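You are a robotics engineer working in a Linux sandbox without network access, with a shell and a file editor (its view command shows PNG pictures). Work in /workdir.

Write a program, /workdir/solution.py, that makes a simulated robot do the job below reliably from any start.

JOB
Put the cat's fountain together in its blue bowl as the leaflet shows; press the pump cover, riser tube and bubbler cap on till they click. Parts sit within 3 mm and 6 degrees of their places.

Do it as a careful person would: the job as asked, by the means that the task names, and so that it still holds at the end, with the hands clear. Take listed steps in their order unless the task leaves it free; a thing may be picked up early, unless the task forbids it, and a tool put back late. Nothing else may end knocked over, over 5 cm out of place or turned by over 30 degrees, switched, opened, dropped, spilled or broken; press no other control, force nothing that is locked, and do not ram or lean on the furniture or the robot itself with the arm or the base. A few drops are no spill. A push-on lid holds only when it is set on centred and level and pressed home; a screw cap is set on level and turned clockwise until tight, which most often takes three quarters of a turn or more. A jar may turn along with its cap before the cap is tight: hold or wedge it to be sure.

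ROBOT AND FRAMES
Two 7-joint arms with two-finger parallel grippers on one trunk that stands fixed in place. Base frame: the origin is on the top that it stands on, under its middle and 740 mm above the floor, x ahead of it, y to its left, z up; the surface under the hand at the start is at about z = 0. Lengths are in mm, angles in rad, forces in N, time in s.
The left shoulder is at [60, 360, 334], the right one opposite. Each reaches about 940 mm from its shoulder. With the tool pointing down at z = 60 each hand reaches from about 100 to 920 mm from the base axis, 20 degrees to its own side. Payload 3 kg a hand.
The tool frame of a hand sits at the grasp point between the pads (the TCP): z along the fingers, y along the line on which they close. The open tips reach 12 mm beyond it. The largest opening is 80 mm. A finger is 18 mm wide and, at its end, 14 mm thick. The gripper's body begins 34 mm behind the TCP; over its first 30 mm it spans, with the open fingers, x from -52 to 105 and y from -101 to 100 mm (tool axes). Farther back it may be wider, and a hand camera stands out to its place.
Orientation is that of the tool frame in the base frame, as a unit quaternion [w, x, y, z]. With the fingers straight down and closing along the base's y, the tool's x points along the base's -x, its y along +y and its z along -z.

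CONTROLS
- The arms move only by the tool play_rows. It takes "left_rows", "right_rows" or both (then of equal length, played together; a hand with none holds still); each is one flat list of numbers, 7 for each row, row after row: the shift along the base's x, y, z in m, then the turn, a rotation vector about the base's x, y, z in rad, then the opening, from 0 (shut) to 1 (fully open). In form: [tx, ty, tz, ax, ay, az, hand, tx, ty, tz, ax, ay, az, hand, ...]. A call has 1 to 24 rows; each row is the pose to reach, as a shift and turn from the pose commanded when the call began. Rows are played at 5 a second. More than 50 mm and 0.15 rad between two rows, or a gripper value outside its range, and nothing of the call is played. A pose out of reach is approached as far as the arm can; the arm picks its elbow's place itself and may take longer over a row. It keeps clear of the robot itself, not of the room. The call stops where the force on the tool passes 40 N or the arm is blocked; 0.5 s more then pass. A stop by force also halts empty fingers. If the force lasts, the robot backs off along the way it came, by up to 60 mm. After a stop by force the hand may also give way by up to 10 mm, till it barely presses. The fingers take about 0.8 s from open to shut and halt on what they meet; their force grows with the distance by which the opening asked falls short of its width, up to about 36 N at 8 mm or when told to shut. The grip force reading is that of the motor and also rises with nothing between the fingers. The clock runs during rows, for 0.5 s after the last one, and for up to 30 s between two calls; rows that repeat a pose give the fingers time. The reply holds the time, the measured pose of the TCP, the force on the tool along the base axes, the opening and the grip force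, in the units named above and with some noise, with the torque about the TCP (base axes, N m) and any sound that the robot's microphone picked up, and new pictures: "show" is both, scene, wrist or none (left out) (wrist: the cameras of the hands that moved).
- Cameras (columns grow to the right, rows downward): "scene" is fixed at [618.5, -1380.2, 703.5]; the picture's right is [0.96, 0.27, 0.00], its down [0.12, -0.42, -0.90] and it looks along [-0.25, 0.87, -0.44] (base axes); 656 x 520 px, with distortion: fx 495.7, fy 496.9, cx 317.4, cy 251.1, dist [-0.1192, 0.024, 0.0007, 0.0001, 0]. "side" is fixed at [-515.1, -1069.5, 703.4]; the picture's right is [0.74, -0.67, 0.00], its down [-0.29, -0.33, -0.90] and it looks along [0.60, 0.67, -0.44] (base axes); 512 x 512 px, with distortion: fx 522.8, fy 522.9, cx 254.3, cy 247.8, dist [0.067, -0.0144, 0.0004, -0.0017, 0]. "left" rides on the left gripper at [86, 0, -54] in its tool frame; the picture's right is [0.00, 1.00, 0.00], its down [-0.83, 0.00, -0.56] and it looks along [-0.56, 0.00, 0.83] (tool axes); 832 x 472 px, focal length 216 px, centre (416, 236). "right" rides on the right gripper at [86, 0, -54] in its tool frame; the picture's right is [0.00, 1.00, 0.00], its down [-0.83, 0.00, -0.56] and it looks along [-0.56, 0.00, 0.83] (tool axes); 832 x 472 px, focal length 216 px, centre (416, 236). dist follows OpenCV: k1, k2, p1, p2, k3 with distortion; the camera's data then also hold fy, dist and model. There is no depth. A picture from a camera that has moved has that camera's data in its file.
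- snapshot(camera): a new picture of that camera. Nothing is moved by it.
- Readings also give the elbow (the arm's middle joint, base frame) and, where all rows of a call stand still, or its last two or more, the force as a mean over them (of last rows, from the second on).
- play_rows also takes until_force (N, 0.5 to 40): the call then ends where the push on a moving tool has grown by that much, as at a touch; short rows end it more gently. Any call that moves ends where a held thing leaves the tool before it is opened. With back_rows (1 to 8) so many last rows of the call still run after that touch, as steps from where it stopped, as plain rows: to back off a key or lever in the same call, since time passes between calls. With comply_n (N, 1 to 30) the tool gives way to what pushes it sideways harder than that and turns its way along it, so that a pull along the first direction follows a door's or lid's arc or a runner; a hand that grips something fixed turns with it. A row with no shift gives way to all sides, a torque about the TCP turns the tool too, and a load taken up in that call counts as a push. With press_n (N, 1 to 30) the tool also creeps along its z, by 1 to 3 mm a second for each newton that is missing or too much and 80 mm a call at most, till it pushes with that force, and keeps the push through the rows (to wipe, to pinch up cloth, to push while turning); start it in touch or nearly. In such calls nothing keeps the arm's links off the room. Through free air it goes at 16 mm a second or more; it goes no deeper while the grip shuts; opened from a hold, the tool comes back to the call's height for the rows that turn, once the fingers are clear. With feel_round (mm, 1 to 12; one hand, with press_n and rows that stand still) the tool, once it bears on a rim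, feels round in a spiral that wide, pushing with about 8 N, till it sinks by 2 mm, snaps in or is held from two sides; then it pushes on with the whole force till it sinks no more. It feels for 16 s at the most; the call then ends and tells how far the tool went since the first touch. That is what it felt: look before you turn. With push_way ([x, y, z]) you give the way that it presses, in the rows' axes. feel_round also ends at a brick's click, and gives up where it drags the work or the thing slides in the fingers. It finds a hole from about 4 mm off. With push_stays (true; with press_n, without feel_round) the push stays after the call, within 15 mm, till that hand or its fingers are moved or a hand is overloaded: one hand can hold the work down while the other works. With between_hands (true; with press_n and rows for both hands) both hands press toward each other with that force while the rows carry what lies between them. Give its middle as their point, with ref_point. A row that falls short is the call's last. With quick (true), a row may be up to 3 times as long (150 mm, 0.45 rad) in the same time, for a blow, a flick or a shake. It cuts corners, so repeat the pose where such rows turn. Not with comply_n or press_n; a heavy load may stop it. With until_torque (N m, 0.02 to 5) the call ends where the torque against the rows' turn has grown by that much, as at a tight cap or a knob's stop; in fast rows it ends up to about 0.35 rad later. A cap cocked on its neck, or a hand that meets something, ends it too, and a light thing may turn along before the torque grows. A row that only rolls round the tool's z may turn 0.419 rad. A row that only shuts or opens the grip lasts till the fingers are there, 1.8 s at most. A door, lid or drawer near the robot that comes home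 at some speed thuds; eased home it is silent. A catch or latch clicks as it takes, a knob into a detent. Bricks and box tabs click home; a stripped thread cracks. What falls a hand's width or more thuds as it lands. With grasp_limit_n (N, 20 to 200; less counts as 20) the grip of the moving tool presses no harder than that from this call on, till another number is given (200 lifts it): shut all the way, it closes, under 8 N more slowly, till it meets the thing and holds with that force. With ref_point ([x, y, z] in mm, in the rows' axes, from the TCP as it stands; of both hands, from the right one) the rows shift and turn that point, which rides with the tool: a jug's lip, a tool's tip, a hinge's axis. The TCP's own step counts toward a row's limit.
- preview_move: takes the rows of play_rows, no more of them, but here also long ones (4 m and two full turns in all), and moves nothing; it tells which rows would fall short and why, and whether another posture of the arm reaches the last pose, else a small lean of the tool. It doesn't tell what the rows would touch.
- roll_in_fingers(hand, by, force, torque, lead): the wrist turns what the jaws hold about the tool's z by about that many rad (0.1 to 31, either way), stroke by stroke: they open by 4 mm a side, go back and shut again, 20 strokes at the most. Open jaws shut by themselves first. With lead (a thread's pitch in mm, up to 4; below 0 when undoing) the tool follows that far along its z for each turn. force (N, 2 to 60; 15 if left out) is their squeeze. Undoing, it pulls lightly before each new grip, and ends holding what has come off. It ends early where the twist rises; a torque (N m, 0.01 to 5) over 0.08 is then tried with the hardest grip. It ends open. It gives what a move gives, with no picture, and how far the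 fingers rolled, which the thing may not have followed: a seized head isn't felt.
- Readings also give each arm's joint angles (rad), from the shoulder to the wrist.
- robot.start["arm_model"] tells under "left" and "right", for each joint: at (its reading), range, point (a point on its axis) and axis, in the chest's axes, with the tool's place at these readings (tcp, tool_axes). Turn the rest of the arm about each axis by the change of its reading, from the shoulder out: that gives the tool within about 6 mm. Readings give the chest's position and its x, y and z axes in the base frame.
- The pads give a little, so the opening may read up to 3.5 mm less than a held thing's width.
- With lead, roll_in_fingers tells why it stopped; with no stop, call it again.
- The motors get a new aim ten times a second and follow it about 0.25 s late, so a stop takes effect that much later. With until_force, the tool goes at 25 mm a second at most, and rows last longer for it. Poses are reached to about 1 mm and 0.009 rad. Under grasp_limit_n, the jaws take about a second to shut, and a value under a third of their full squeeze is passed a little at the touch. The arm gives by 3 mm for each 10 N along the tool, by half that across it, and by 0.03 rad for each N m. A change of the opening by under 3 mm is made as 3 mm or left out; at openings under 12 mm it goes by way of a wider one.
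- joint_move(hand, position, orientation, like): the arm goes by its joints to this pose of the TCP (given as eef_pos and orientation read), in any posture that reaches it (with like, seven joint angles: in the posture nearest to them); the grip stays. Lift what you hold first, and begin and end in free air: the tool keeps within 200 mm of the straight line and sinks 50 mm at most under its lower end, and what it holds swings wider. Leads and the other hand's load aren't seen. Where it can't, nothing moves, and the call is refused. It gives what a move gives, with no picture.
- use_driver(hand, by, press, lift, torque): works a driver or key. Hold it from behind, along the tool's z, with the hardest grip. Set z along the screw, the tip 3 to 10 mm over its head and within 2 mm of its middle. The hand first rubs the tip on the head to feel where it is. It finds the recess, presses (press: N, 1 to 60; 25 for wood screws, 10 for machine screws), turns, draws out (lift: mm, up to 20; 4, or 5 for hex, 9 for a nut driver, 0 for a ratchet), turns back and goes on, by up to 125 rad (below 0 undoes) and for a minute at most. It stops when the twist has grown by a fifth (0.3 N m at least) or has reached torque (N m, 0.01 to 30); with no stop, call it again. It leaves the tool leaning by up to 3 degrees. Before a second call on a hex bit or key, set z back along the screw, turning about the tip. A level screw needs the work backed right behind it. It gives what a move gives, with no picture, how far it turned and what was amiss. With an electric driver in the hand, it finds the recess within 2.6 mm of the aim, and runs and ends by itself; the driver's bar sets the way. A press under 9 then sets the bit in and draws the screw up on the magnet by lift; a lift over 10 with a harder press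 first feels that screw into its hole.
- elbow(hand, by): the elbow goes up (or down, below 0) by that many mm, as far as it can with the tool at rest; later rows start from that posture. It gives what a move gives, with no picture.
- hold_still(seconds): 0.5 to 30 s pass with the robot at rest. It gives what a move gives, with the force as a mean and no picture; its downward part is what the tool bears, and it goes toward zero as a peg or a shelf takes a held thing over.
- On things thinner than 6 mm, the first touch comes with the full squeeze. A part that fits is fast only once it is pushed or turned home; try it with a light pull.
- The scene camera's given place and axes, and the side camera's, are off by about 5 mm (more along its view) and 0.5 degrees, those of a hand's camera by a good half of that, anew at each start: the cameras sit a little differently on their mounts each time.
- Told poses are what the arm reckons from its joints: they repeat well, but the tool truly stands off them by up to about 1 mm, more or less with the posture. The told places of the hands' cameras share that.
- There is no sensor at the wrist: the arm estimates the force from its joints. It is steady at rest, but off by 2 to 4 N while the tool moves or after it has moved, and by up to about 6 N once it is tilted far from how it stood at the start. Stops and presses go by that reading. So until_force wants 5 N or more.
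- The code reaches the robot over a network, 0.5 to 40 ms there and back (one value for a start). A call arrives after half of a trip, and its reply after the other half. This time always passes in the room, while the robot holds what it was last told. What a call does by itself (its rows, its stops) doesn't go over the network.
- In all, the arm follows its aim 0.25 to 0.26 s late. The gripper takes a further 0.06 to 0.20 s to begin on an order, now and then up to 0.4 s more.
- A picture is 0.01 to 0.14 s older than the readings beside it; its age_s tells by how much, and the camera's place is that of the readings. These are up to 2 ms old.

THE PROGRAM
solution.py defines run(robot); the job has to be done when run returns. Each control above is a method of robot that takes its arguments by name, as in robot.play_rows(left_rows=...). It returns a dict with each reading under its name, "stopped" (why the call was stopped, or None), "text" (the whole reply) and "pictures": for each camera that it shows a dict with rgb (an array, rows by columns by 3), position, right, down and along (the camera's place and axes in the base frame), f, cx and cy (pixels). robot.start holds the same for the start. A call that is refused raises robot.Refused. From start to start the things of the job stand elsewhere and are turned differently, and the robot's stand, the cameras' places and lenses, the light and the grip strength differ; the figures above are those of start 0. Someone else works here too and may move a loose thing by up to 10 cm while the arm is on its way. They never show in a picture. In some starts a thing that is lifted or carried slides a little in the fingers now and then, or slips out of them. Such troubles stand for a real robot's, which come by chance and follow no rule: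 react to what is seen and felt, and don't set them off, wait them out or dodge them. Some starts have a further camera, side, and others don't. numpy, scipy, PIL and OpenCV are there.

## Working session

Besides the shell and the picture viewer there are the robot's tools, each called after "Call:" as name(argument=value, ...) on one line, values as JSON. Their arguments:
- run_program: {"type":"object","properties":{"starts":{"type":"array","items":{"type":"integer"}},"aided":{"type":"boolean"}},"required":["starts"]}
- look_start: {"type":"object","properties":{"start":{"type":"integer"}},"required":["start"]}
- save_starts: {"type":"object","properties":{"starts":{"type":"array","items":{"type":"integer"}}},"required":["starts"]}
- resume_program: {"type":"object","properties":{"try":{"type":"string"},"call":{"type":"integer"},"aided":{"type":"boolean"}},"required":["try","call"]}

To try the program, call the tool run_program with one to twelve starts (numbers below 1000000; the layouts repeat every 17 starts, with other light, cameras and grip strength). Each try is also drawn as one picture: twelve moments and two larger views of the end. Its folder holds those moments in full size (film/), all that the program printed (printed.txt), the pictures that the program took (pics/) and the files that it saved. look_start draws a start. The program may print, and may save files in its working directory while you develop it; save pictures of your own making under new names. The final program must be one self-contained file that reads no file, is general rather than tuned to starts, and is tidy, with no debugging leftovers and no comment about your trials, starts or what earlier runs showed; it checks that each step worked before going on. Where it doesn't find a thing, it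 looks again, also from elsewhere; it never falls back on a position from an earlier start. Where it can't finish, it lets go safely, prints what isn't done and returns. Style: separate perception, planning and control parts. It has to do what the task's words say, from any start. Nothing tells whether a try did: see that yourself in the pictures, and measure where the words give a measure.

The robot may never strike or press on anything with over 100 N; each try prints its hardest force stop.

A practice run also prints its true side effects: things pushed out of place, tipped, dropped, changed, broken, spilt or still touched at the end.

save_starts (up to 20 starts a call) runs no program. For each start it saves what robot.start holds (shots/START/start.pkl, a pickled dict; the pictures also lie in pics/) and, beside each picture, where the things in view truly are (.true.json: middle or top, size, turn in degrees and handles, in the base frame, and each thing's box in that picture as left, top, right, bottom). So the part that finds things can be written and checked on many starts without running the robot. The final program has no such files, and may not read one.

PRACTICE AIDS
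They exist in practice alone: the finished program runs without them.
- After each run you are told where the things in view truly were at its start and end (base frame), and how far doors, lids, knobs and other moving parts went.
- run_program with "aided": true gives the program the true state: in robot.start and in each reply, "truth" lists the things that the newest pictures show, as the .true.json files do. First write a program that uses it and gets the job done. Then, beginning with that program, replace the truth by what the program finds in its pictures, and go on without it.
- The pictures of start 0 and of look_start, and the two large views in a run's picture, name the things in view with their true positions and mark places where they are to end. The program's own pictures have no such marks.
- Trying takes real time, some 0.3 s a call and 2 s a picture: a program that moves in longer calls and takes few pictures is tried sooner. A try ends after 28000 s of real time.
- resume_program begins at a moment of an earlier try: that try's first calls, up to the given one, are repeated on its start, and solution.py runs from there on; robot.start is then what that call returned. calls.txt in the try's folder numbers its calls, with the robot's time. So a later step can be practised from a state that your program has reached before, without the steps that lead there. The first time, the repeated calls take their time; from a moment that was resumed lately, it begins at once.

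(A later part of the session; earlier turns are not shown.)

Call:
run_program(starts=[451,452,453,454,455,456,457,458,459,460,461,462])

```text
start 451: the program ran to its end; ended at 480 s after 325 calls; force stops 0; side effects: none; picture: runs/056_start451/film.png
truly, at the start (base frame, mm): fountain bowl middle [310.0, -350.0, 30.0], turned -90.0 degrees; pump motor middle [191.0, -205.0, 11.0], turned -91.0 degrees; impeller middle [134.0, -442.0, 18.0], turned -120.0 degrees; foam sleeve middle [201.0, -554.0, 13.0], turned -92.0 degrees; filter holder middle [375.0, -560.0, 11.0], turned -65.0 degrees; charcoal cartridge middle [94.0, -526.0, 8.0], turned -88.0 degrees; charcoal cartridge middle [172.0, -724.0, 8.0], turned -78.0 degrees; drinking disc middle [398.0, -126.0, 11.0], turned -91.0 degrees; spout cup middle [206.0, -83.0, 14.0], turned -106.0 degrees; pump cover middle [132.0, -228.0, 15.0], turned -78.0 degrees; riser tube middle [382.0, -728.0, 35.0], turned -85.0 degrees; bubbler cap middle [319.0, -799.0, 8.0], turned -90.0 degrees; fountain leaflet middle [604.0, -400.0, 133.0], turned -90.0 degrees; yellow t-shirt middle [416.0, 261.0, 2.0], its own corners (two of the hem, then the upper outer ends) [[166.0, 398.0, 2.0], [207.0, 67.0, 2.0], [561.0, 24.0, 3.0], [499.0, 525.0, 3.0]], the middle of its top edge [617.0, 285.0, 2.0], 100% lying open
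truly, at the end (base frame, mm): fountain bowl middle [310.0, -350.0, 30.0], turned -90.0 degrees; foam sleeve middle [310.0, -351.0, 19.0], turned -56.0 degrees; filter holder middle [310.0, -350.0, 47.0], turned -90.0 degrees; charcoal cartridge middle [309.0, -295.0, 47.0], turned 52.0 degrees; charcoal cartridge middle [310.0, -405.0, 47.0], turned 32.0 degrees; drinking disc middle [310.0, -350.0, 65.0], turned -77.0 degrees; spout cup middle [311.0, -350.0, 90.0], turned 134.0 degrees; riser tube middle [310.0, -350.0, 78.0], turned 169.0 degrees; bubbler cap middle [310.0, -350.0, 113.0], turned -150.0 degrees; yellow t-shirt middle [416.0, 261.0, 2.0], its own corners (two of the hem, then the upper outer ends) [[166.0, 398.0, 2.0], [207.0, 67.0, 2.0], [561.0, 24.0, 3.0], [499.0, 525.0, 3.0]], the middle of its top edge [617.0, 285.0, 2.0], 100% lying open; impeller stand middle [134.0, -443.0, 6.0], turned -120.0 degrees; fountain leaflet middle [604.0, -400.0, 133.0], turned -90.0 degrees; white clothespin middle [235.0, 15.0, 8.0], turned 14.0 degrees; folded blue t-shirt middle [448.0, 672.0, 31.0], turned -89.0 degrees; folded green t-shirt middle [446.0, 675.0, 10.0], turned -91.0 degrees; red tin middle [250.0, 650.0, 18.0], turned -90.0 degrees
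filter holder: it slipped out of the fingers
The fountain is assembled.
real 714 s, robot 480 s

start 452: the program ran to its end; ended at 429 s after 292 calls; force stops 0; side effects: none; picture: runs/056_start452/film.png
truly, at the start (base frame, mm): fountain bowl middle [355.0, -347.0, 30.0], turned -92.0 degrees; pump motor middle [135.0, -254.0, 11.0], turned -117.0 degrees; impeller middle [164.0, -478.0, 18.0], turned -110.0 degrees; foam sleeve middle [202.0, -559.0, 13.0], turned -99.0 degrees; filter holder middle [375.0, -560.0, 11.0], turned -65.0 degrees; charcoal cartridge middle [179.0, -629.0, 8.0], turned -100.0 degrees; charcoal cartridge middle [232.0, -727.0, 8.0], turned -112.0 degrees; drinking disc middle [396.0, -141.0, 11.0], turned -86.0 degrees; spout cup middle [152.0, -129.0, 14.0], turned -119.0 degrees; pump cover middle [239.0, -181.0, 15.0], turned -102.0 degrees; riser tube middle [339.0, -744.0, 35.0], turned -76.0 degrees; bubbler cap middle [349.0, -796.0, 8.0], turned -95.0 degrees; yellow t-shirt middle [416.0, 261.0, 2.0], its own corners (two of the hem, then the upper outer ends) [[166.0, 398.0, 2.0], [207.0, 67.0, 2.0], [561.0, 24.0, 3.0], [499.0, 525.0, 3.0]], the middle of its top edge [617.0, 285.0, 2.0], 100% lying open; fountain leaflet middle [604.0, -388.0, 133.0], turned -90.0 degrees; white clothespin middle [235.0, 15.0, 8.0], turned 14.0 degrees; impeller stand middle [164.0, -478.0, 6.0], turned -110.0 degrees
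truly, at the end (base frame, mm): fountain bowl middle [355.0, -347.0, 30.0], turned -92.0 degrees; impeller middle [356.0, -348.0, 25.0], turned -106.0 degrees; foam sleeve middle [355.0, -347.0, 19.0], turned 10.0 degrees; filter holder middle [355.0, -347.0, 47.0], turned 91.0 degrees; charcoal cartridge middle [355.0, -292.0, 47.0], turned 165.0 degrees; charcoal cartridge middle [356.0, -402.0, 47.0], turned -32.0 degrees; drinking disc middle [357.0, -348.0, 65.0], turned 124.0 degrees; spout cup middle [357.0, -348.0, 90.0], turned -90.0 degrees; riser tube middle [357.0, -348.0, 78.0], turned -77.0 degrees; bubbler cap middle [357.0, -348.0, 113.0], turned -64.0 degrees; yellow t-shirt middle [416.0, 261.0, 2.0], its own corners (two of the hem, then the upper outer ends) [[166.0, 398.0, 2.0], [207.0, 67.0, 2.0], [561.0, 24.0, 3.0], [499.0, 525.0, 3.0]], the middle of its top edge [617.0, 285.0, 2.0], 100% lying open; impeller stand middle [164.0, -478.0, 6.0], turned -110.0 degrees; white clothespin middle [235.0, 15.0, 8.0], turned 14.0 degrees; fountain leaflet middle [604.0, -388.0, 133.0], turned -90.0 degrees; folded blue t-shirt middle [448.0, 672.0, 31.0], turned -89.0 degrees; folded green t-shirt middle [446.0, 675.0, 10.0], turned -91.0 degrees
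The fountain is assembled.
real 681 s, robot 429 s

start 453: the program ran to its end; ended at 426 s after 276 calls; force stops 0; side effects: none; picture: runs/056_start453/film.png
truly, at the start (base frame, mm): fountain bowl middle [334.0, -395.0, 30.0], turned -87.0 degrees; pump motor middle [198.0, -351.0, 11.0], turned -105.0 degrees; impeller middle [189.0, -500.0, 18.0], turned -75.0 degrees; foam sleeve middle [211.0, -607.0, 13.0], turned -69.0 degrees; filter holder middle [375.0, -610.0, 11.0], turned -65.0 degrees; charcoal cartridge middle [118.0, -597.0, 8.0], turned -73.0 degrees; charcoal cartridge middle [173.0, -723.0, 8.0], turned -81.0 degrees; drinking disc middle [379.0, -168.0, 11.0], turned -98.0 degrees; spout cup middle [140.0, -215.0, 14.0], turned -54.0 degrees; pump cover middle [223.0, -204.0, 15.0], turned -63.0 degrees; riser tube middle [285.0, -761.0, 35.0], turned -67.0 degrees; bubbler cap middle [264.0, -843.0, 8.0], turned -94.0 degrees
truly, at the end (base frame, mm): fountain bowl middle [335.0, -395.0, 30.0], turned -87.0 degrees; pump motor middle [335.0, -395.0, 17.0], turned -137.0 degrees; foam sleeve middle [334.0, -395.0, 19.0], turned -11.0 degrees; filter holder middle [335.0, -395.0, 47.0], turned -90.0 degrees; charcoal cartridge middle [334.0, -449.0, 47.0], turned 171.0 degrees; charcoal cartridge middle [335.0, -340.0, 47.0], turned -76.0 degrees; drinking disc middle [335.0, -395.0, 65.0], turned 127.0 degrees; spout cup middle [335.0, -395.0, 90.0], turned -99.0 degrees; pump cover middle [335.0, -395.0, 39.0], turned -139.0 degrees; riser tube middle [335.0, -395.0, 78.0], turned -169.0 degrees; bubbler cap middle [335.0, -395.0, 113.0], turned -153.0 degrees; yellow t-shirt middle [416.0, 211.0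, 2.0], its own corners (two of the hem, then the upper outer ends) [[166.0, 348.0, 2.0], [207.0, 17.0, 2.0], [561.0, -26.0, 3.0], [499.0, 475.0, 3.0]], the middle of its top edge [617.0, 235.0, 2.0], 100% lying open; impeller stand middle [189.0, -500.0, 6.0], turned -75.0 degrees; fountain leaflet middle [605.0, -460.0, 133.0], turned -91.0 degrees; folded blue t-shirt middle [448.0, 622.0, 31.0], turned -89.0 degrees; folded green t-shirt middle [446.0, 625.0, 10.0], turned -91.0 degrees
The fountain is assembled.
real 655 s, robot 426 s

start 454: the program ran to its end; ended at 460 s after 305 calls; force stops 0; side effects: none; picture: runs/056_start454/film.png
truly, at the start (base frame, mm): fountain bowl middle [312.0, -346.0, 30.0], turned -89.0 degrees; pump motor middle [179.0, -295.0, 11.0], turned -69.0 degrees; impeller middle [197.0, -480.0, 18.0], turned -86.0 degrees; foam sleeve middle [225.0, -563.0, 13.0], turned -90.0 degrees; filter holder middle [375.0, -560.0, 11.0], turned -65.0 degrees; charcoal cartridge middle [143.0, -654.0, 8.0], turned -121.0 degrees; charcoal cartridge middle [175.0, -751.0, 8.0], turned -65.0 degrees; drinking disc middle [367.0, -126.0, 11.0], turned -91.0 degrees; spout cup middle [136.0, -82.0, 14.0], turned -105.0 degrees; pump cover middle [175.0, -227.0, 15.0], turned -98.0 degrees; riser tube middle [168.0, -581.0, 35.0], turned -80.0 degrees; bubbler cap middle [390.0, -725.0, 8.0], turned -87.0 degrees; impeller stand middle [197.0, -480.0, 6.0], turned -86.0 degrees; fountain leaflet middle [604.0, -400.0, 133.0], turned -90.0 degrees
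truly, at the end (base frame, mm): fountain bowl middle [314.0, -346.0, 30.0], turned -89.0 degrees; pump motor middle [315.0, -346.0, 17.0], turned 42.0 degrees; impeller middle [315.0, -346.0, 25.0], turned 33.0 degrees; foam sleeve middle [314.0, -346.0, 19.0], turned -105.0 degrees; filter holder middle [314.0, -346.0, 47.0], turned -90.0 degrees; charcoal cartridge middle [315.0, -401.0, 47.0], turned -11.0 degrees; charcoal cartridge middle [314.0, -291.0, 47.0], turned -58.0 degrees; drinking disc middle [315.0, -346.0, 65.0], turned -91.0 degrees; spout cup middle [315.0, -346.0, 90.0], turned 59.0 degrees; pump cover middle [315.0, -346.0, 39.0], turned -67.0 degrees; riser tube middle [315.0, -346.0, 78.0], turned 11.0 degrees; bubbler cap middle [315.0, -346.0, 113.0], turned -162.0 degrees; yellow t-shirt middle [416.0, 261.0, 2.0], its own corners (two of the hem, then the upper outer ends) [[166.0, 398.0, 2.0], [207.0, 67.0, 2.0], [561.0, 24.0, 3.0], [499.0, 525.0, 3.0]], the middle of its top edge [617.0, 285.0, 2.0], 100% lying open; impeller stand middle [197.0, -480.0, 6.0], turned -86.0 degrees; fountain leaflet middle [604.0, -400.0, 133.0], turned -90.0 degrees; white clothespin middle [235.0, 15.0, 8.0], turned 14.0 degrees
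The fountain is assembled.
real 652 s, robot 460 s

start 455: the program ran to its end; ended at 420 s after 287 calls; force stops 0; side effects: none; picture: runs/056_start455/film.png
truly, at the start (base frame, mm): fountain bowl middle [314.0, -348.0, 30.0], turned -89.0 degrees; pump motor middle [143.0, -249.0, 11.0], turned -121.0 degrees; impeller middle [221.0, -487.0, 18.0], turned -81.0 degrees; foam sleeve middle [225.0, -563.0, 13.0], turned -90.0 degrees; filter holder middle [375.0, -560.0, 11.0], turned -65.0 degrees; charcoal cartridge middle [146.0, -512.0, 8.0], turned -84.0 degrees; charcoal cartridge middle [183.0, -635.0, 8.0], turned -106.0 degrees; drinking disc middle [392.0, -137.0, 11.0], turned -100.0 degrees; spout cup middle [114.0, -116.0, 14.0], turned -102.0 degrees; pump cover middle [226.0, -116.0, 15.0], turned -88.0 degrees; riser tube middle [188.0, -726.0, 35.0], turned -110.0 degrees; bubbler cap middle [281.0, -782.0, 8.0], turned -96.0 degrees; fountain leaflet middle [604.0, -400.0, 133.0], turned -90.0 degrees; impeller stand middle [221.0, -487.0, 6.0], turned -81.0 degrees
truly, at the end (base frame, mm): fountain bowl middle [314.0, -348.0, 30.0], turned -89.0 degrees; pump motor middle [314.0, -347.0, 17.0], turned -100.0 degrees; impeller middle [314.0, -347.0, 25.0], turned 29.0 degrees; foam sleeve middle [313.0, -347.0, 19.0], turned -40.0 degrees; filter holder middle [313.0, -348.0, 47.0], turned -89.0 degrees; charcoal cartridge middle [314.0, -403.0, 47.0], turned -89.0 degrees; charcoal cartridge middle [312.0, -292.0, 47.0], turned -101.0 degrees; drinking disc middle [314.0, -346.0, 65.0], turned -99.0 degrees; spout cup middle [314.0, -347.0, 90.0], turned 165.0 degrees; pump cover middle [314.0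, -347.0, 39.0], turned -133.0 degrees; riser tube middle [314.0, -347.0, 78.0], turned 174.0 degrees; bubbler cap middle [314.0, -347.0, 113.0], turned -154.0 degrees; yellow t-shirt middle [416.0, 261.0, 2.0], its own corners (two of the hem, then the upper outer ends) [[166.0, 398.0, 2.0], [207.0, 67.0, 2.0], [561.0, 24.0, 3.0], [499.0, 525.0, 3.0]], the middle of its top edge [617.0, 285.0, 2.0], 100% lying open; impeller stand middle [222.0, -487.0, 6.0], turned -81.0 degrees; fountain leaflet middle [604.0, -400.0, 133.0], turned -90.0 degrees; white clothespin middle [235.0, 15.0, 8.0], turned 14.0 degrees
The fountain is assembled.
real 666 s, robot 420 s

start 456: the program ran to its end; ended at 533 s after 362 calls; force stops 0; side effects: none; picture: runs/056_start456/film.png
truly, at the start (base frame, mm): fountain bowl middle [310.0, -350.0, 30.0], turned -90.0 degrees; pump motor middle [154.0, -266.0, 11.0], turned -105.0 degrees; impeller middle [152.0, -415.0, 18.0], turned -96.0 degrees; foam sleeve middle [203.0, -546.0, 13.0], turned -100.0 degrees; filter holder middle [375.0, -560.0, 11.0], turned -65.0 degrees; charcoal cartridge middle [194.0, -631.0, 8.0], turned -87.0 degrees; charcoal cartridge middle [105.0, -701.0, 8.0], turned -107.0 degrees; drinking disc middle [378.0, -125.0, 11.0], turned -83.0 degrees; spout cup middle [111.0, -103.0, 14.0], turned -91.0 degrees; pump cover middle [207.0, -198.0, 15.0], turned -56.0 degrees; riser tube middle [212.0, -701.0, 35.0], turned -109.0 degrees; bubbler cap middle [222.0, -764.0, 8.0], turned -108.0 degrees; fountain leaflet middle [604.0, -403.0, 133.0], turned -90.0 degrees; white clothespin middle [235.0, 15.0, 8.0], turned 14.0 degrees
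truly, at the end (base frame, mm): fountain bowl middle [311.0, -350.0, 30.0], turned -92.0 degrees; pump motor middle [312.0, -350.0, 17.0], turned -122.0 degrees; foam sleeve middle [310.0, -350.0, 19.0], turned -59.0 degrees; filter holder middle [311.0, -349.0, 47.0], turned -90.0 degrees; charcoal cartridge middle [312.0, -404.0, 47.0], turned 9.0 degrees; charcoal cartridge middle [311.0, -294.0, 47.0], turned -88.0 degrees; drinking disc middle [312.0, -350.0, 65.0], turned -83.0 degrees; spout cup middle [312.0, -350.0, 90.0], turned -15.0 degrees; pump cover middle [312.0, -350.0, 39.0], turned -116.0 degrees; riser tube middle [312.0, -350.0, 78.0], turned 175.0 degrees; bubbler cap middle [312.0, -350.0, 113.0], turned -153.0 degrees; yellow t-shirt middle [416.0, 261.0, 2.0], its own corners (two of the hem, then the upper outer ends) [[166.0, 398.0, 2.0], [207.0, 67.0, 2.0], [561.0, 24.0, 3.0], [499.0, 525.0, 3.0]], the middle of its top edge [617.0, 285.0, 2.0], 100% lying open; fountain leaflet middle [604.0, -403.0, 133.0], turned -90.0 degrees; impeller stand middle [152.0, -415.0, 6.0], turned -96.0 degrees; white clothespin middle [235.0, 15.0, 8.0], turned 14.0 degrees; folded blue t-shirt middle [448.0, 672.0, 31.0], turned -89.0 degrees
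The fountain is assembled.
real 773 s, robot 533 s

start 457: the program ran to its end; ended at 429 s after 284 calls; force stops 0; side effects: none; picture: runs/056_start457/film.png
truly, at the start (base frame, mm): fountain bowl middle [330.0, -345.0, 30.0], turned -89.0 degrees; pump motor middle [193.0, -241.0, 11.0], turned -95.0 degrees; impeller middle [195.0, -394.0, 18.0], turned -81.0 degrees; foam sleeve middle [225.0, -563.0, 13.0], turned -90.0 degrees; filter holder middle [375.0, -560.0, 11.0], turned -65.0 degrees; charcoal cartridge middle [151.0, -511.0, 8.0], turned -59.0 degrees; charcoal cartridge middle [348.0, -735.0, 8.0], turned -107.0 degrees; drinking disc middle [383.0, -136.0, 11.0], turned -88.0 degrees; spout cup middle [185.0, -61.0, 14.0], turned -80.0 degrees; pump cover middle [215.0, -186.0, 15.0], turned -79.0 degrees; riser tube middle [216.0, -632.0, 35.0], turned -102.0 degrees; bubbler cap middle [237.0, -708.0, 8.0], turned -109.0 degrees; white clothespin middle [235.0, 15.0, 8.0], turned 14.0 degrees; fountain leaflet middle [606.0, -379.0, 133.0], turned -90.0 degrees; yellow t-shirt middle [416.0, 261.0, 2.0], its own corners (two of the hem, then the upper outer ends) [[166.0, 398.0, 2.0], [207.0, 67.0, 2.0], [561.0, 24.0, 3.0], [499.0, 525.0, 3.0]], the middle of its top edge [617.0, 285.0, 2.0], 100% lying open
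truly, at the end (base frame, mm): fountain bowl middle [332.0, -346.0, 30.0], turned -89.0 degrees; foam sleeve middle [331.0, -346.0, 19.0], turned -3.0 degrees; filter holder middle [332.0, -346.0, 47.0], turned -90.0 degrees; charcoal cartridge middle [332.0, -401.0, 47.0], turned -54.0 degrees; charcoal cartridge middle [332.0, -291.0, 47.0], turned -132.0 degrees; drinking disc middle [333.0, -346.0, 65.0], turned 107.0 degrees; spout cup middle [333.0, -346.0, 90.0], turned 145.0 degrees; pump cover middle [332.0, -346.0, 39.0], turned -153.0 degrees; riser tube middle [332.0, -346.0, 78.0], turned -44.0 degrees; bubbler cap middle [332.0, -346.0, 113.0], turned -153.0 degrees; yellow t-shirt middle [416.0, 261.0, 2.0], its own corners (two of the hem, then the upper outer ends) [[166.0, 398.0, 2.0], [207.0, 67.0, 2.0], [561.0, 24.0, 3.0], [499.0, 525.0, 3.0]], the middle of its top edge [617.0, 285.0, 2.0], 100% lying open; white clothespin middle [235.0, 15.0, 8.0], turned 14.0 degrees; folded blue t-shirt middle [448.0, 672.0, 31.0], turned -89.0 degrees; folded green t-shirt middle [446.0, 675.0, 10.0], turned -91.0 degrees
The fountain is assembled.
real 611 s, robot 428 s

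start 458: the program ran to its end; ended at 576 s after 384 calls; force stops 0; side effects: none; picture: runs/056_start458/film.png
truly, at the start (base frame, mm): fountain bowl middle [310.0, -350.0, 30.0], turned -90.0 degrees; pump motor middle [167.0, -311.0, 11.0], turned -119.0 degrees; impeller middle [152.0, -414.0, 18.0], turned -108.0 degrees; foam sleeve middle [225.0, -563.0, 13.0], turned -90.0 degrees; filter holder middle [375.0, -560.0, 11.0], turned -65.0 degrees; charcoal cartridge middle [155.0, -561.0, 8.0], turned -111.0 degrees; charcoal cartridge middle [166.0, -668.0, 8.0], turned -111.0 degrees; drinking disc middle [375.0, -140.0, 11.0], turned -91.0 degrees; spout cup middle [147.0, -149.0, 14.0], turned -73.0 degrees; pump cover middle [253.0, -128.0, 15.0], turned -90.0 degrees; riser tube middle [229.0, -669.0, 35.0], turned -112.0 degrees; bubbler cap middle [358.0, -793.0, 8.0], turned -118.0 degrees; yellow t-shirt middle [416.0, 261.0, 2.0], its own corners (two of the hem, then the upper outer ends) [[166.0, 398.0, 2.0], [207.0, 67.0, 2.0], [561.0, 24.0, 3.0], [499.0, 525.0, 3.0]], the middle of its top edge [617.0, 285.0, 2.0], 100% lying open; fountain leaflet middle [604.0, -400.0, 133.0], turned -90.0 degrees; white clothespin middle [235.0, 15.0, 8.0], turned 14.0 degrees
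truly, at the end (base frame, mm): fountain bowl middle [317.0, -347.0, 30.0], turned -94.0 degrees; impeller middle [317.0, -348.0, 25.0], turned -120.0 degrees; foam sleeve middle [317.0, -347.0, 19.0], turned -35.0 degrees; filter holder middle [317.0, -347.0, 47.0], turned -91.0 degrees; charcoal cartridge middle [316.0, -402.0, 47.0], turned -76.0 degrees; charcoal cartridge middle [317.0, -292.0, 47.0], turned -107.0 degrees; drinking disc middle [317.0, -347.0, 65.0], turned 119.0 degrees; spout cup middle [317.0, -347.0, 90.0], turned -148.0 degrees; pump cover middle [317.0, -348.0, 39.0], turned 109.0 degrees; riser tube middle [317.0, -348.0, 78.0], turned 38.0 degrees; bubbler cap middle [317.0, -348.0, 113.0], turned 167.0 degrees; yellow t-shirt middle [416.0, 261.0, 2.0], its own corners (two of the hem, then the upper outer ends) [[166.0, 398.0, 2.0], [207.0, 67.0, 2.0], [561.0, 24.0, 3.0], [499.0, 525.0, 3.0]], the middle of its top edge [617.0, 285.0, 2.0], 100% lying open; fountain leaflet middle [604.0, -400.0, 133.0], turned -90.0 degrees; impeller stand middle [152.0, -414.0, 6.0], turned -108.0 degrees; white clothespin middle [235.0, 15.0, 8.0], turned 14.0 degrees; folded blue t-shirt middle [448.0, 672.0, 31.0], turned -89.0 degrees
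pump cover: it is not where it was seen
The fountain is assembled.
real 815 s, robot 576 s

start 459: the program ran to its end; ended at 443 s after 289 calls; force stops 0; side effects: none; picture: runs/056_start459/film.png
truly, at the start (base frame, mm): fountain bowl middle [295.0, -346.0, 30.0], turned -91.0 degrees; pump motor middle [240.0, -209.0, 11.0], turned -78.0 degrees; impeller middle [137.0, -472.0, 18.0], turned -126.0 degrees; foam sleeve middle [225.0, -563.0, 13.0], turned -90.0 degrees; filter holder middle [375.0, -560.0, 11.0], turned -65.0 degrees; charcoal cartridge middle [109.0, -635.0, 8.0], turned -129.0 degrees; charcoal cartridge middle [209.0, -671.0, 8.0], turned -80.0 degrees; drinking disc middle [393.0, -149.0, 11.0], turned -91.0 degrees; spout cup middle [235.0, -74.0, 14.0], turned -115.0 degrees; pump cover middle [119.0, -163.0, 15.0], turned -65.0 degrees; riser tube middle [167.0, -575.0, 35.0], turned -64.0 degrees; bubbler cap middle [191.0, -785.0, 8.0], turned -108.0 degrees; fountain leaflet middle [605.0, -379.0, 133.0], turned -90.0 degrees; yellow t-shirt middle [416.0, 261.0, 2.0], its own corners (two of the hem, then the upper outer ends) [[166.0, 398.0, 2.0], [207.0, 67.0, 2.0], [561.0, 24.0, 3.0], [499.0, 525.0, 3.0]], the middle of its top edge [617.0, 285.0, 2.0], 100% lying open
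truly, at the end (base frame, mm): fountain bowl middle [295.0, -346.0, 30.0], turned -91.0 degrees; foam sleeve middle [295.0, -346.0, 19.0], turned -120.0 degrees; filter holder middle [295.0, -346.0, 47.0], turned -89.0 degrees; charcoal cartridge middle [295.0, -401.0, 47.0], turned -18.0 degrees; charcoal cartridge middle [294.0, -291.0, 47.0], turned -74.0 degrees; drinking disc middle [295.0, -346.0, 65.0], turned 119.0 degrees; spout cup middle [296.0, -346.0, 90.0], turned 124.0 degrees; pump cover middle [295.0, -346.0, 39.0], turned -126.0 degrees; riser tube middle [295.0, -346.0, 78.0], turned -3.0 degrees; bubbler cap middle [295.0, -346.0, 113.0], turned -153.0 degrees; yellow t-shirt middle [416.0, 261.0, 2.0], its own corners (two of the hem, then the upper outer ends) [[166.0, 398.0, 2.0], [207.0, 67.0, 2.0], [561.0, 24.0, 3.0], [499.0, 525.0, 3.0]], the middle of its top edge [617.0, 285.0, 2.0], 100% lying open; impeller stand middle [137.0, -472.0, 6.0], turned -126.0 degrees; white clothespin middle [235.0, 15.0, 8.0], turned 14.0 degrees; fountain leaflet middle [605.0, -379.0, 133.0], turned -90.0 degrees; folded blue t-shirt middle [448.0, 672.0, 31.0], turned -89.0 degrees; folded green t-shirt middle [446.0, 675.0, 10.0], turned -91.0 degrees
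pump cover: it is not where it was seen
The fountain is assembled.
real 673 s, robot 443 s

start 460: the program ran to its end; ended at 549 s after 363 calls; force stops 0; side effects: none; picture: runs/056_start460/film.png
truly, at the start (base frame, mm): fountain bowl middle [310.0, -350.0, 30.0], turned -90.0 degrees; pump motor middle [173.0, -330.0, 11.0], turned -95.0 degrees; impeller middle [144.0, -457.0, 18.0], turned -72.0 degrees; foam sleeve middle [221.0, -539.0, 13.0], turned -94.0 degrees; filter holder middle [375.0, -560.0, 11.0], turned -65.0 degrees; charcoal cartridge middle [168.0, -647.0, 8.0], turned -88.0 degrees; charcoal cartridge middle [219.0, -732.0, 8.0], turned -55.0 degrees; drinking disc middle [381.0, -145.0, 11.0], turned -98.0 degrees; spout cup middle [97.0, -115.0, 14.0], turned -128.0 degrees; pump cover middle [101.0, -193.0, 15.0], turned -116.0 degrees; riser tube middle [161.0, -573.0, 35.0], turned -73.0 degrees; bubbler cap middle [402.0, -719.0, 8.0], turned -67.0 degrees; white clothespin middle [235.0, 15.0, 8.0], turned 14.0 degrees
truly, at the end (base frame, mm): fountain bowl middle [310.0, -351.0, 30.0], turned -90.0 degrees; pump motor middle [311.0, -350.0, 17.0], turned 119.0 degrees; foam sleeve middle [310.0, -351.0, 19.0], turned -43.0 degrees; filter holder middle [310.0, -350.0, 47.0], turned -90.0 degrees; charcoal cartridge middle [310.0, -405.0, 47.0], turned 7.0 degrees; charcoal cartridge middle [310.0, -295.0, 47.0], turned -64.0 degrees; drinking disc middle [310.0, -350.0, 65.0], turned -98.0 degrees; spout cup middle [310.0, -350.0, 90.0], turned -112.0 degrees; pump cover middle [311.0, -350.0, 39.0], turned -177.0 degrees; riser tube middle [311.0, -350.0, 78.0], turned 1.0 degrees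; bubbler cap middle [311.0, -350.0, 113.0], turned -126.0 degrees; yellow t-shirt middle [416.0, 261.0, 2.0], its own corners (two of the hem, then the upper outer ends) [[166.0, 398.0, 2.0], [207.0, 67.0, 2.0], [561.0, 24.0, 3.0], [499.0, 525.0, 3.0]], the middle of its top edge [617.0, 285.0, 2.0], 100% lying open; impeller stand middle [144.0, -458.0, 6.0], turned -72.0 degrees; fountain leaflet middle [604.0, -400.0, 133.0], turned -90.0 degrees; white clothespin middle [235.0, 15.0, 8.0], turned 14.0 degrees; folded blue t-shirt middle [448.0, 672.0, 31.0], turned -89.0 degrees
The fountain is assembled.
real 762 s, robot 548 s

start 461: the program ran to its end; ended at 470 s after 318 calls; force stops 0; side effects: none; picture: runs/056_start461/film.png
truly, at the start (base frame, mm): fountain bowl middle [315.0, -393.0, 30.0], turned -88.0 degrees; pump motor middle [181.0, -273.0, 11.0], turned -121.0 degrees; impeller middle [155.0, -458.0, 18.0], turned -99.0 degrees; foam sleeve middle [184.0, -546.0, 13.0], turned -89.0 degrees; filter holder middle [375.0, -610.0, 11.0], turned -65.0 degrees; charcoal cartridge middle [134.0, -624.0, 8.0], turned -85.0 degrees; charcoal cartridge middle [216.0, -806.0, 8.0], turned -73.0 degrees; drinking disc middle [396.0, -162.0, 11.0], turned -95.0 degrees; spout cup middle [254.0, -111.0, 14.0], turned -111.0 degrees; pump cover middle [250.0, -196.0, 15.0], turned -86.0 degrees; riser tube middle [232.0, -709.0, 35.0], turned -71.0 degrees; bubbler cap middle [186.0, -713.0, 8.0], turned -102.0 degrees; yellow t-shirt middle [416.0, 211.0, 2.0], its own corners (two of the hem, then the upper outer ends) [[166.0, 348.0, 2.0], [207.0, 17.0, 2.0], [561.0, -26.0, 3.0], [499.0, 475.0, 3.0]], the middle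 of its top edge [617.0, 235.0, 2.0], 100% lying open; white clothespin middle [235.0, -35.0, 8.0], turned 14.0 degrees
truly, at the end (base frame, mm): fountain bowl middle [315.0, -394.0, 30.0], turned -88.0 degrees; pump motor middle [315.0, -393.0, 17.0], turned -99.0 degrees; impeller middle [315.0, -393.0, 25.0], turned 75.0 degrees; foam sleeve middle [315.0, -394.0, 19.0], turned -45.0 degrees; filter holder middle [316.0, -393.0, 47.0], turned -90.0 degrees; charcoal cartridge middle [316.0, -338.0, 47.0], turned -126.0 degrees; charcoal cartridge middle [316.0, -448.0, 47.0], turned 77.0 degrees; drinking disc middle [315.0, -393.0, 65.0], turned -96.0 degrees; spout cup middle [316.0, -393.0, 90.0], turned 84.0 degrees; riser tube middle [315.0, -393.0, 78.0], turned -176.0 degrees; bubbler cap middle [315.0, -393.0, 113.0], turned -179.0 degrees; yellow t-shirt middle [416.0, 211.0, 2.0], its own corners (two of the hem, then the upper outer ends) [[166.0, 348.0, 2.0], [207.0, 17.0, 2.0], [561.0, -26.0, 3.0], [499.0, 475.0, 3.0]], the middle of its top edge [617.0, 235.0, 2.0], 100% lying open; folded blue t-shirt middle [448.0, 622.0, 31.0], turned -89.0 degrees; impeller stand middle [155.0, -458.0, 6.0], turned -99.0 degrees; folded green t-shirt middle [446.0, 625.0, 10.0], turned -91.0 degrees; red tin middle [250.0, 600.0, 18.0], turned -90.0 degrees
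filter holder: it is not where it was seen
filter holder: it slipped out of the fingers
The fountain is assembled.
real 704 s, robot 470 s

start 462: the program ran to its end; ended at 553 s after 380 calls; force stops 0; side effects: none; picture: runs/056_start462/film.png
truly, at the start (base frame, mm): fountain bowl middle [283.0, -348.0, 30.0], turned -91.0 degrees; pump motor middle [142.0, -267.0, 11.0], turned -112.0 degrees; impeller middle [147.0, -453.0, 18.0], turned -83.0 degrees; foam sleeve middle [225.0, -563.0, 13.0], turned -90.0 degrees; filter holder middle [375.0, -560.0, 11.0], turned -65.0 degrees; charcoal cartridge middle [154.0, -559.0, 8.0], turned -70.0 degrees; charcoal cartridge middle [204.0, -673.0, 8.0], turned -73.0 degrees; drinking disc middle [397.0, -120.0, 11.0], turned -97.0 degrees; spout cup middle [138.0, -138.0, 14.0], turned -116.0 degrees; pump cover middle [265.0, -123.0, 15.0], turned -103.0 degrees; riser tube middle [330.0, -722.0, 35.0], turned -93.0 degrees; bubbler cap middle [217.0, -738.0, 8.0], turned -74.0 degrees; fountain leaflet middle [603.0, -408.0, 133.0], turned -90.0 degrees
truly, at the end (base frame, mm): fountain bowl middle [278.0, -347.0, 30.0], turned -92.0 degrees; foam sleeve middle [277.0, -347.0, 19.0], turned -45.0 degrees; filter holder middle [277.0, -347.0, 47.0], turned 90.0 degrees; charcoal cartridge middle [278.0, -291.0, 47.0], turned -155.0 degrees; charcoal cartridge middle [277.0, -401.0, 47.0], turned 42.0 degrees; drinking disc middle [278.0, -348.0, 65.0], turned 173.0 degrees; spout cup middle [278.0, -348.0, 90.0], turned 175.0 degrees; pump cover middle [278.0, -348.0, 39.0], turned -119.0 degrees; riser tube middle [278.0, -348.0, 78.0], turned 161.0 degrees; bubbler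 cap middle [278.0, -348.0, 113.0], turned 121.0 degrees; yellow t-shirt middle [416.0, 261.0, 2.0], its own corners (two of the hem, then the upper outer ends) [[166.0, 398.0, 2.0], [207.0, 67.0, 2.0], [561.0, 24.0, 3.0], [499.0, 525.0, 3.0]], the middle of its top edge [617.0, 285.0, 2.0], 100% lying open; impeller stand middle [146.0, -453.0, 6.0], turned -83.0 degrees; fountain leaflet middle [603.0, -408.0, 133.0], turned -90.0 degrees; white clothespin middle [235.0, 15.0, 8.0], turned 14.0 degrees; folded blue t-shirt middle [448.0, 672.0, 31.0], turned -89.0 degrees; folded green t-shirt middle [446.0, 675.0, 10.0], turned -91.0 degrees
pump motor: it slipped out of the fingers
pump motor: it slipped out of the fingers
The fountain is assembled.
real 786 s, robot 553 s
```

```bash
cd /workdir; for r in 458 459 461; do echo == $r; grep -a -B40 -A60 'TROUBLE it is not where' runs/056_start$r/log.txt | grep -aE 'TROUBLE|fitting|examine|confirm' | cut -c1-170 | head -6; done; echo; grep -ah 'heard' runs/056_start*/log.txt | grep -av "heard: snap'" | sed -E 's/q \[[^]]*\]//' | cut -c1-260; grep -a 'check_seated\|# aim' runs/056_start452/log.txt | grep -av snapshot | tail -7 | cut -c1-200
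```

```text
== 458
   # confirm impel [ 221.8 -413.4   -0. ] tilt0.0 s0.79 
   # fitting ===== cover [ 254.4 -127.5    0. ] tilt0.0 s0.80 lean 0 h -165 -150 roll 0 put [ 317. -348.   24.] q [ 0.55  0.39  0.45  2.49  2.61 -0.34  1.21] [-0.59  0.24
   # !!!!! TROUBLE it is not where it was seen | last: cover [ 253.8 -127.4    0.7] tilt0.5 s0.18; cover [ 259.8 -120.8   -3.6] tilt1.0 s0.22
   # examine [267. -70.  -0.] -> cover [266.7 -70.3   0. ] tilt0.0 s0.75 [267. -70.  14.] |  cover 10s
   # fitting ===== cover [266.7 -70.3   0. ] tilt0.0 s0.75 lean 0 h 0 -150 roll 0 put [ 317. -348.   24.] q [-1.09 -0.35  2.28  2.75  1.04  0.31  0.2 ] [-0.59  0.24  0.78
   # confirm cover [266.6 -70.5   0. ] tilt0.0 s0.87 
== 459
   # fitting ===== impel [ 138.3 -473.2    4. ] tilt0.0 s0.80 lean 15 h 129 -60 roll 0 put [ 296. -347.   12.] q [-1.41  0.33  0.63  2.83  2.64 -0.35  0.6 ] [-1.84 -0.14 
   # confirm impel [ 137.9 -472.7    4. ] tilt0.0 s0.81 
   # fitting ===== cover [ 121.4 -164.7    0. ] tilt0.0 s0.77 lean 0 h 30 -60 roll 0 put [ 296. -347.   24.] q [ 1.06  0.21  0.4   2.81  2.6  -0.16 -1.67] [-0.69  0.21  0
   # !!!!! TROUBLE it is not where it was seen | last: cover [ 121.7 -164.8   -0.4] tilt0.4 s0.14; cover [ 125.3 -160.1    4.9] tilt0.8 s0.16
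   # examine [130. -95.   0.] -> cover [127.9 -93.    0. ] tilt0.0 s0.74 [128. -93.  14.] |  cover 19s
   # fitting ===== cover [127.9 -93.    0. ] tilt0.0 s0.74 lean 0 h 0 -60 roll 0 put [ 296. -347.   24.] q [ 1.06  0.34  0.39  2.57  2.68 -0.28 -1.27] [-0.69  0.21  0.9  
== 461
   # fitting ===== tube [ 232.3 -708.1   -0. ] tilt0.0 s0.84 lean 0 h 15 -90 roll 0 put [ 315. -393.   43.] q [-1.27  0.08  0.15  2.76 -0.04  0.3  -1.34] [-1.42  0.17  1.
   # confirm tube [ 232.3 -708.3    0. ] tilt0.0 s0.87 
   # fitting ===== holde [ 375.6 -609.2   -0. ] tilt0.0 s0.80 lean -47 h -50 -75 roll 0 put [ 315. -393.   36.] q [-1.1   0.61  0.38  2.09 -0.09  1.3   0.24] [-2.17 -0.3 
   # !!!!! TROUBLE it is not where it was seen | last: holde [ 374.8 -610.8    0.7] tilt0.8 s0.18; holde [ 371.2 -616.9    3.5] tilt0.5 s0.19
   # fitting ===== holde [ 324.4 -605.4   -0. ] tilt0.0 s0.78 lean -47 h -50 -75 roll 0 put [ 315. -393.   36.] q [-1.2   0.54  0.4   2.24 -0.13  1.24  0.2 ] [-2.17 -0.3 
   # confirm holde [ 324.6 -606.1   -0.3] tilt0.0 s0.70 

   # aim [ 356.2 -348.2   76.1] | bowl [ 354.2 -349.8   -0.1] tilt0.0 s0.42; bowl [ 357.3 -350.8   -0.7] tilt0.0 s0.48; disc [ 356.2 -348.2   54.3] tilt0.0 s0.77
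   # aim [ 356.6 -347.9   75.9] | bowl [ 354.7 -349.8   -0.4] tilt0.0 s0.40; bowl [ 357.9 -350.5   -0.7] tilt0.0 s0.49; disc [ 356.6 -347.9   54.2] tilt0.0 s0.77
   # aim [ 356.9 -348.2   75.9] | bowl [ 354.7 -350.    -0.4] tilt0.0 s0.40; bowl [ 357.8 -350.8   -0.7] tilt0.0 s0.46; disc [ 356.9 -348.2   54.1] tilt0.0 s0.73
   # check_seated  
   # aim [ 357.1 -347.8  105. ] | bowl [ 354.6 -349.4   -0.2] tilt0.0 s0.44; bowl [ 358.  -350.6   -0.9] tilt0.0 s0.49; cup [ 357.1 -347.8   76. ] tilt0.0 s0.81
   # aim [ 357.1 -347.8  105. ] | bowl [ 354.7 -349.6   -0.1] tilt0.0 s0.42; bowl [ 358.  -350.6   -0.7] tilt0.0 s0.49; cup [ 357.1 -347.8   76.1] tilt0.0 s0.78
   # check_seated  
```

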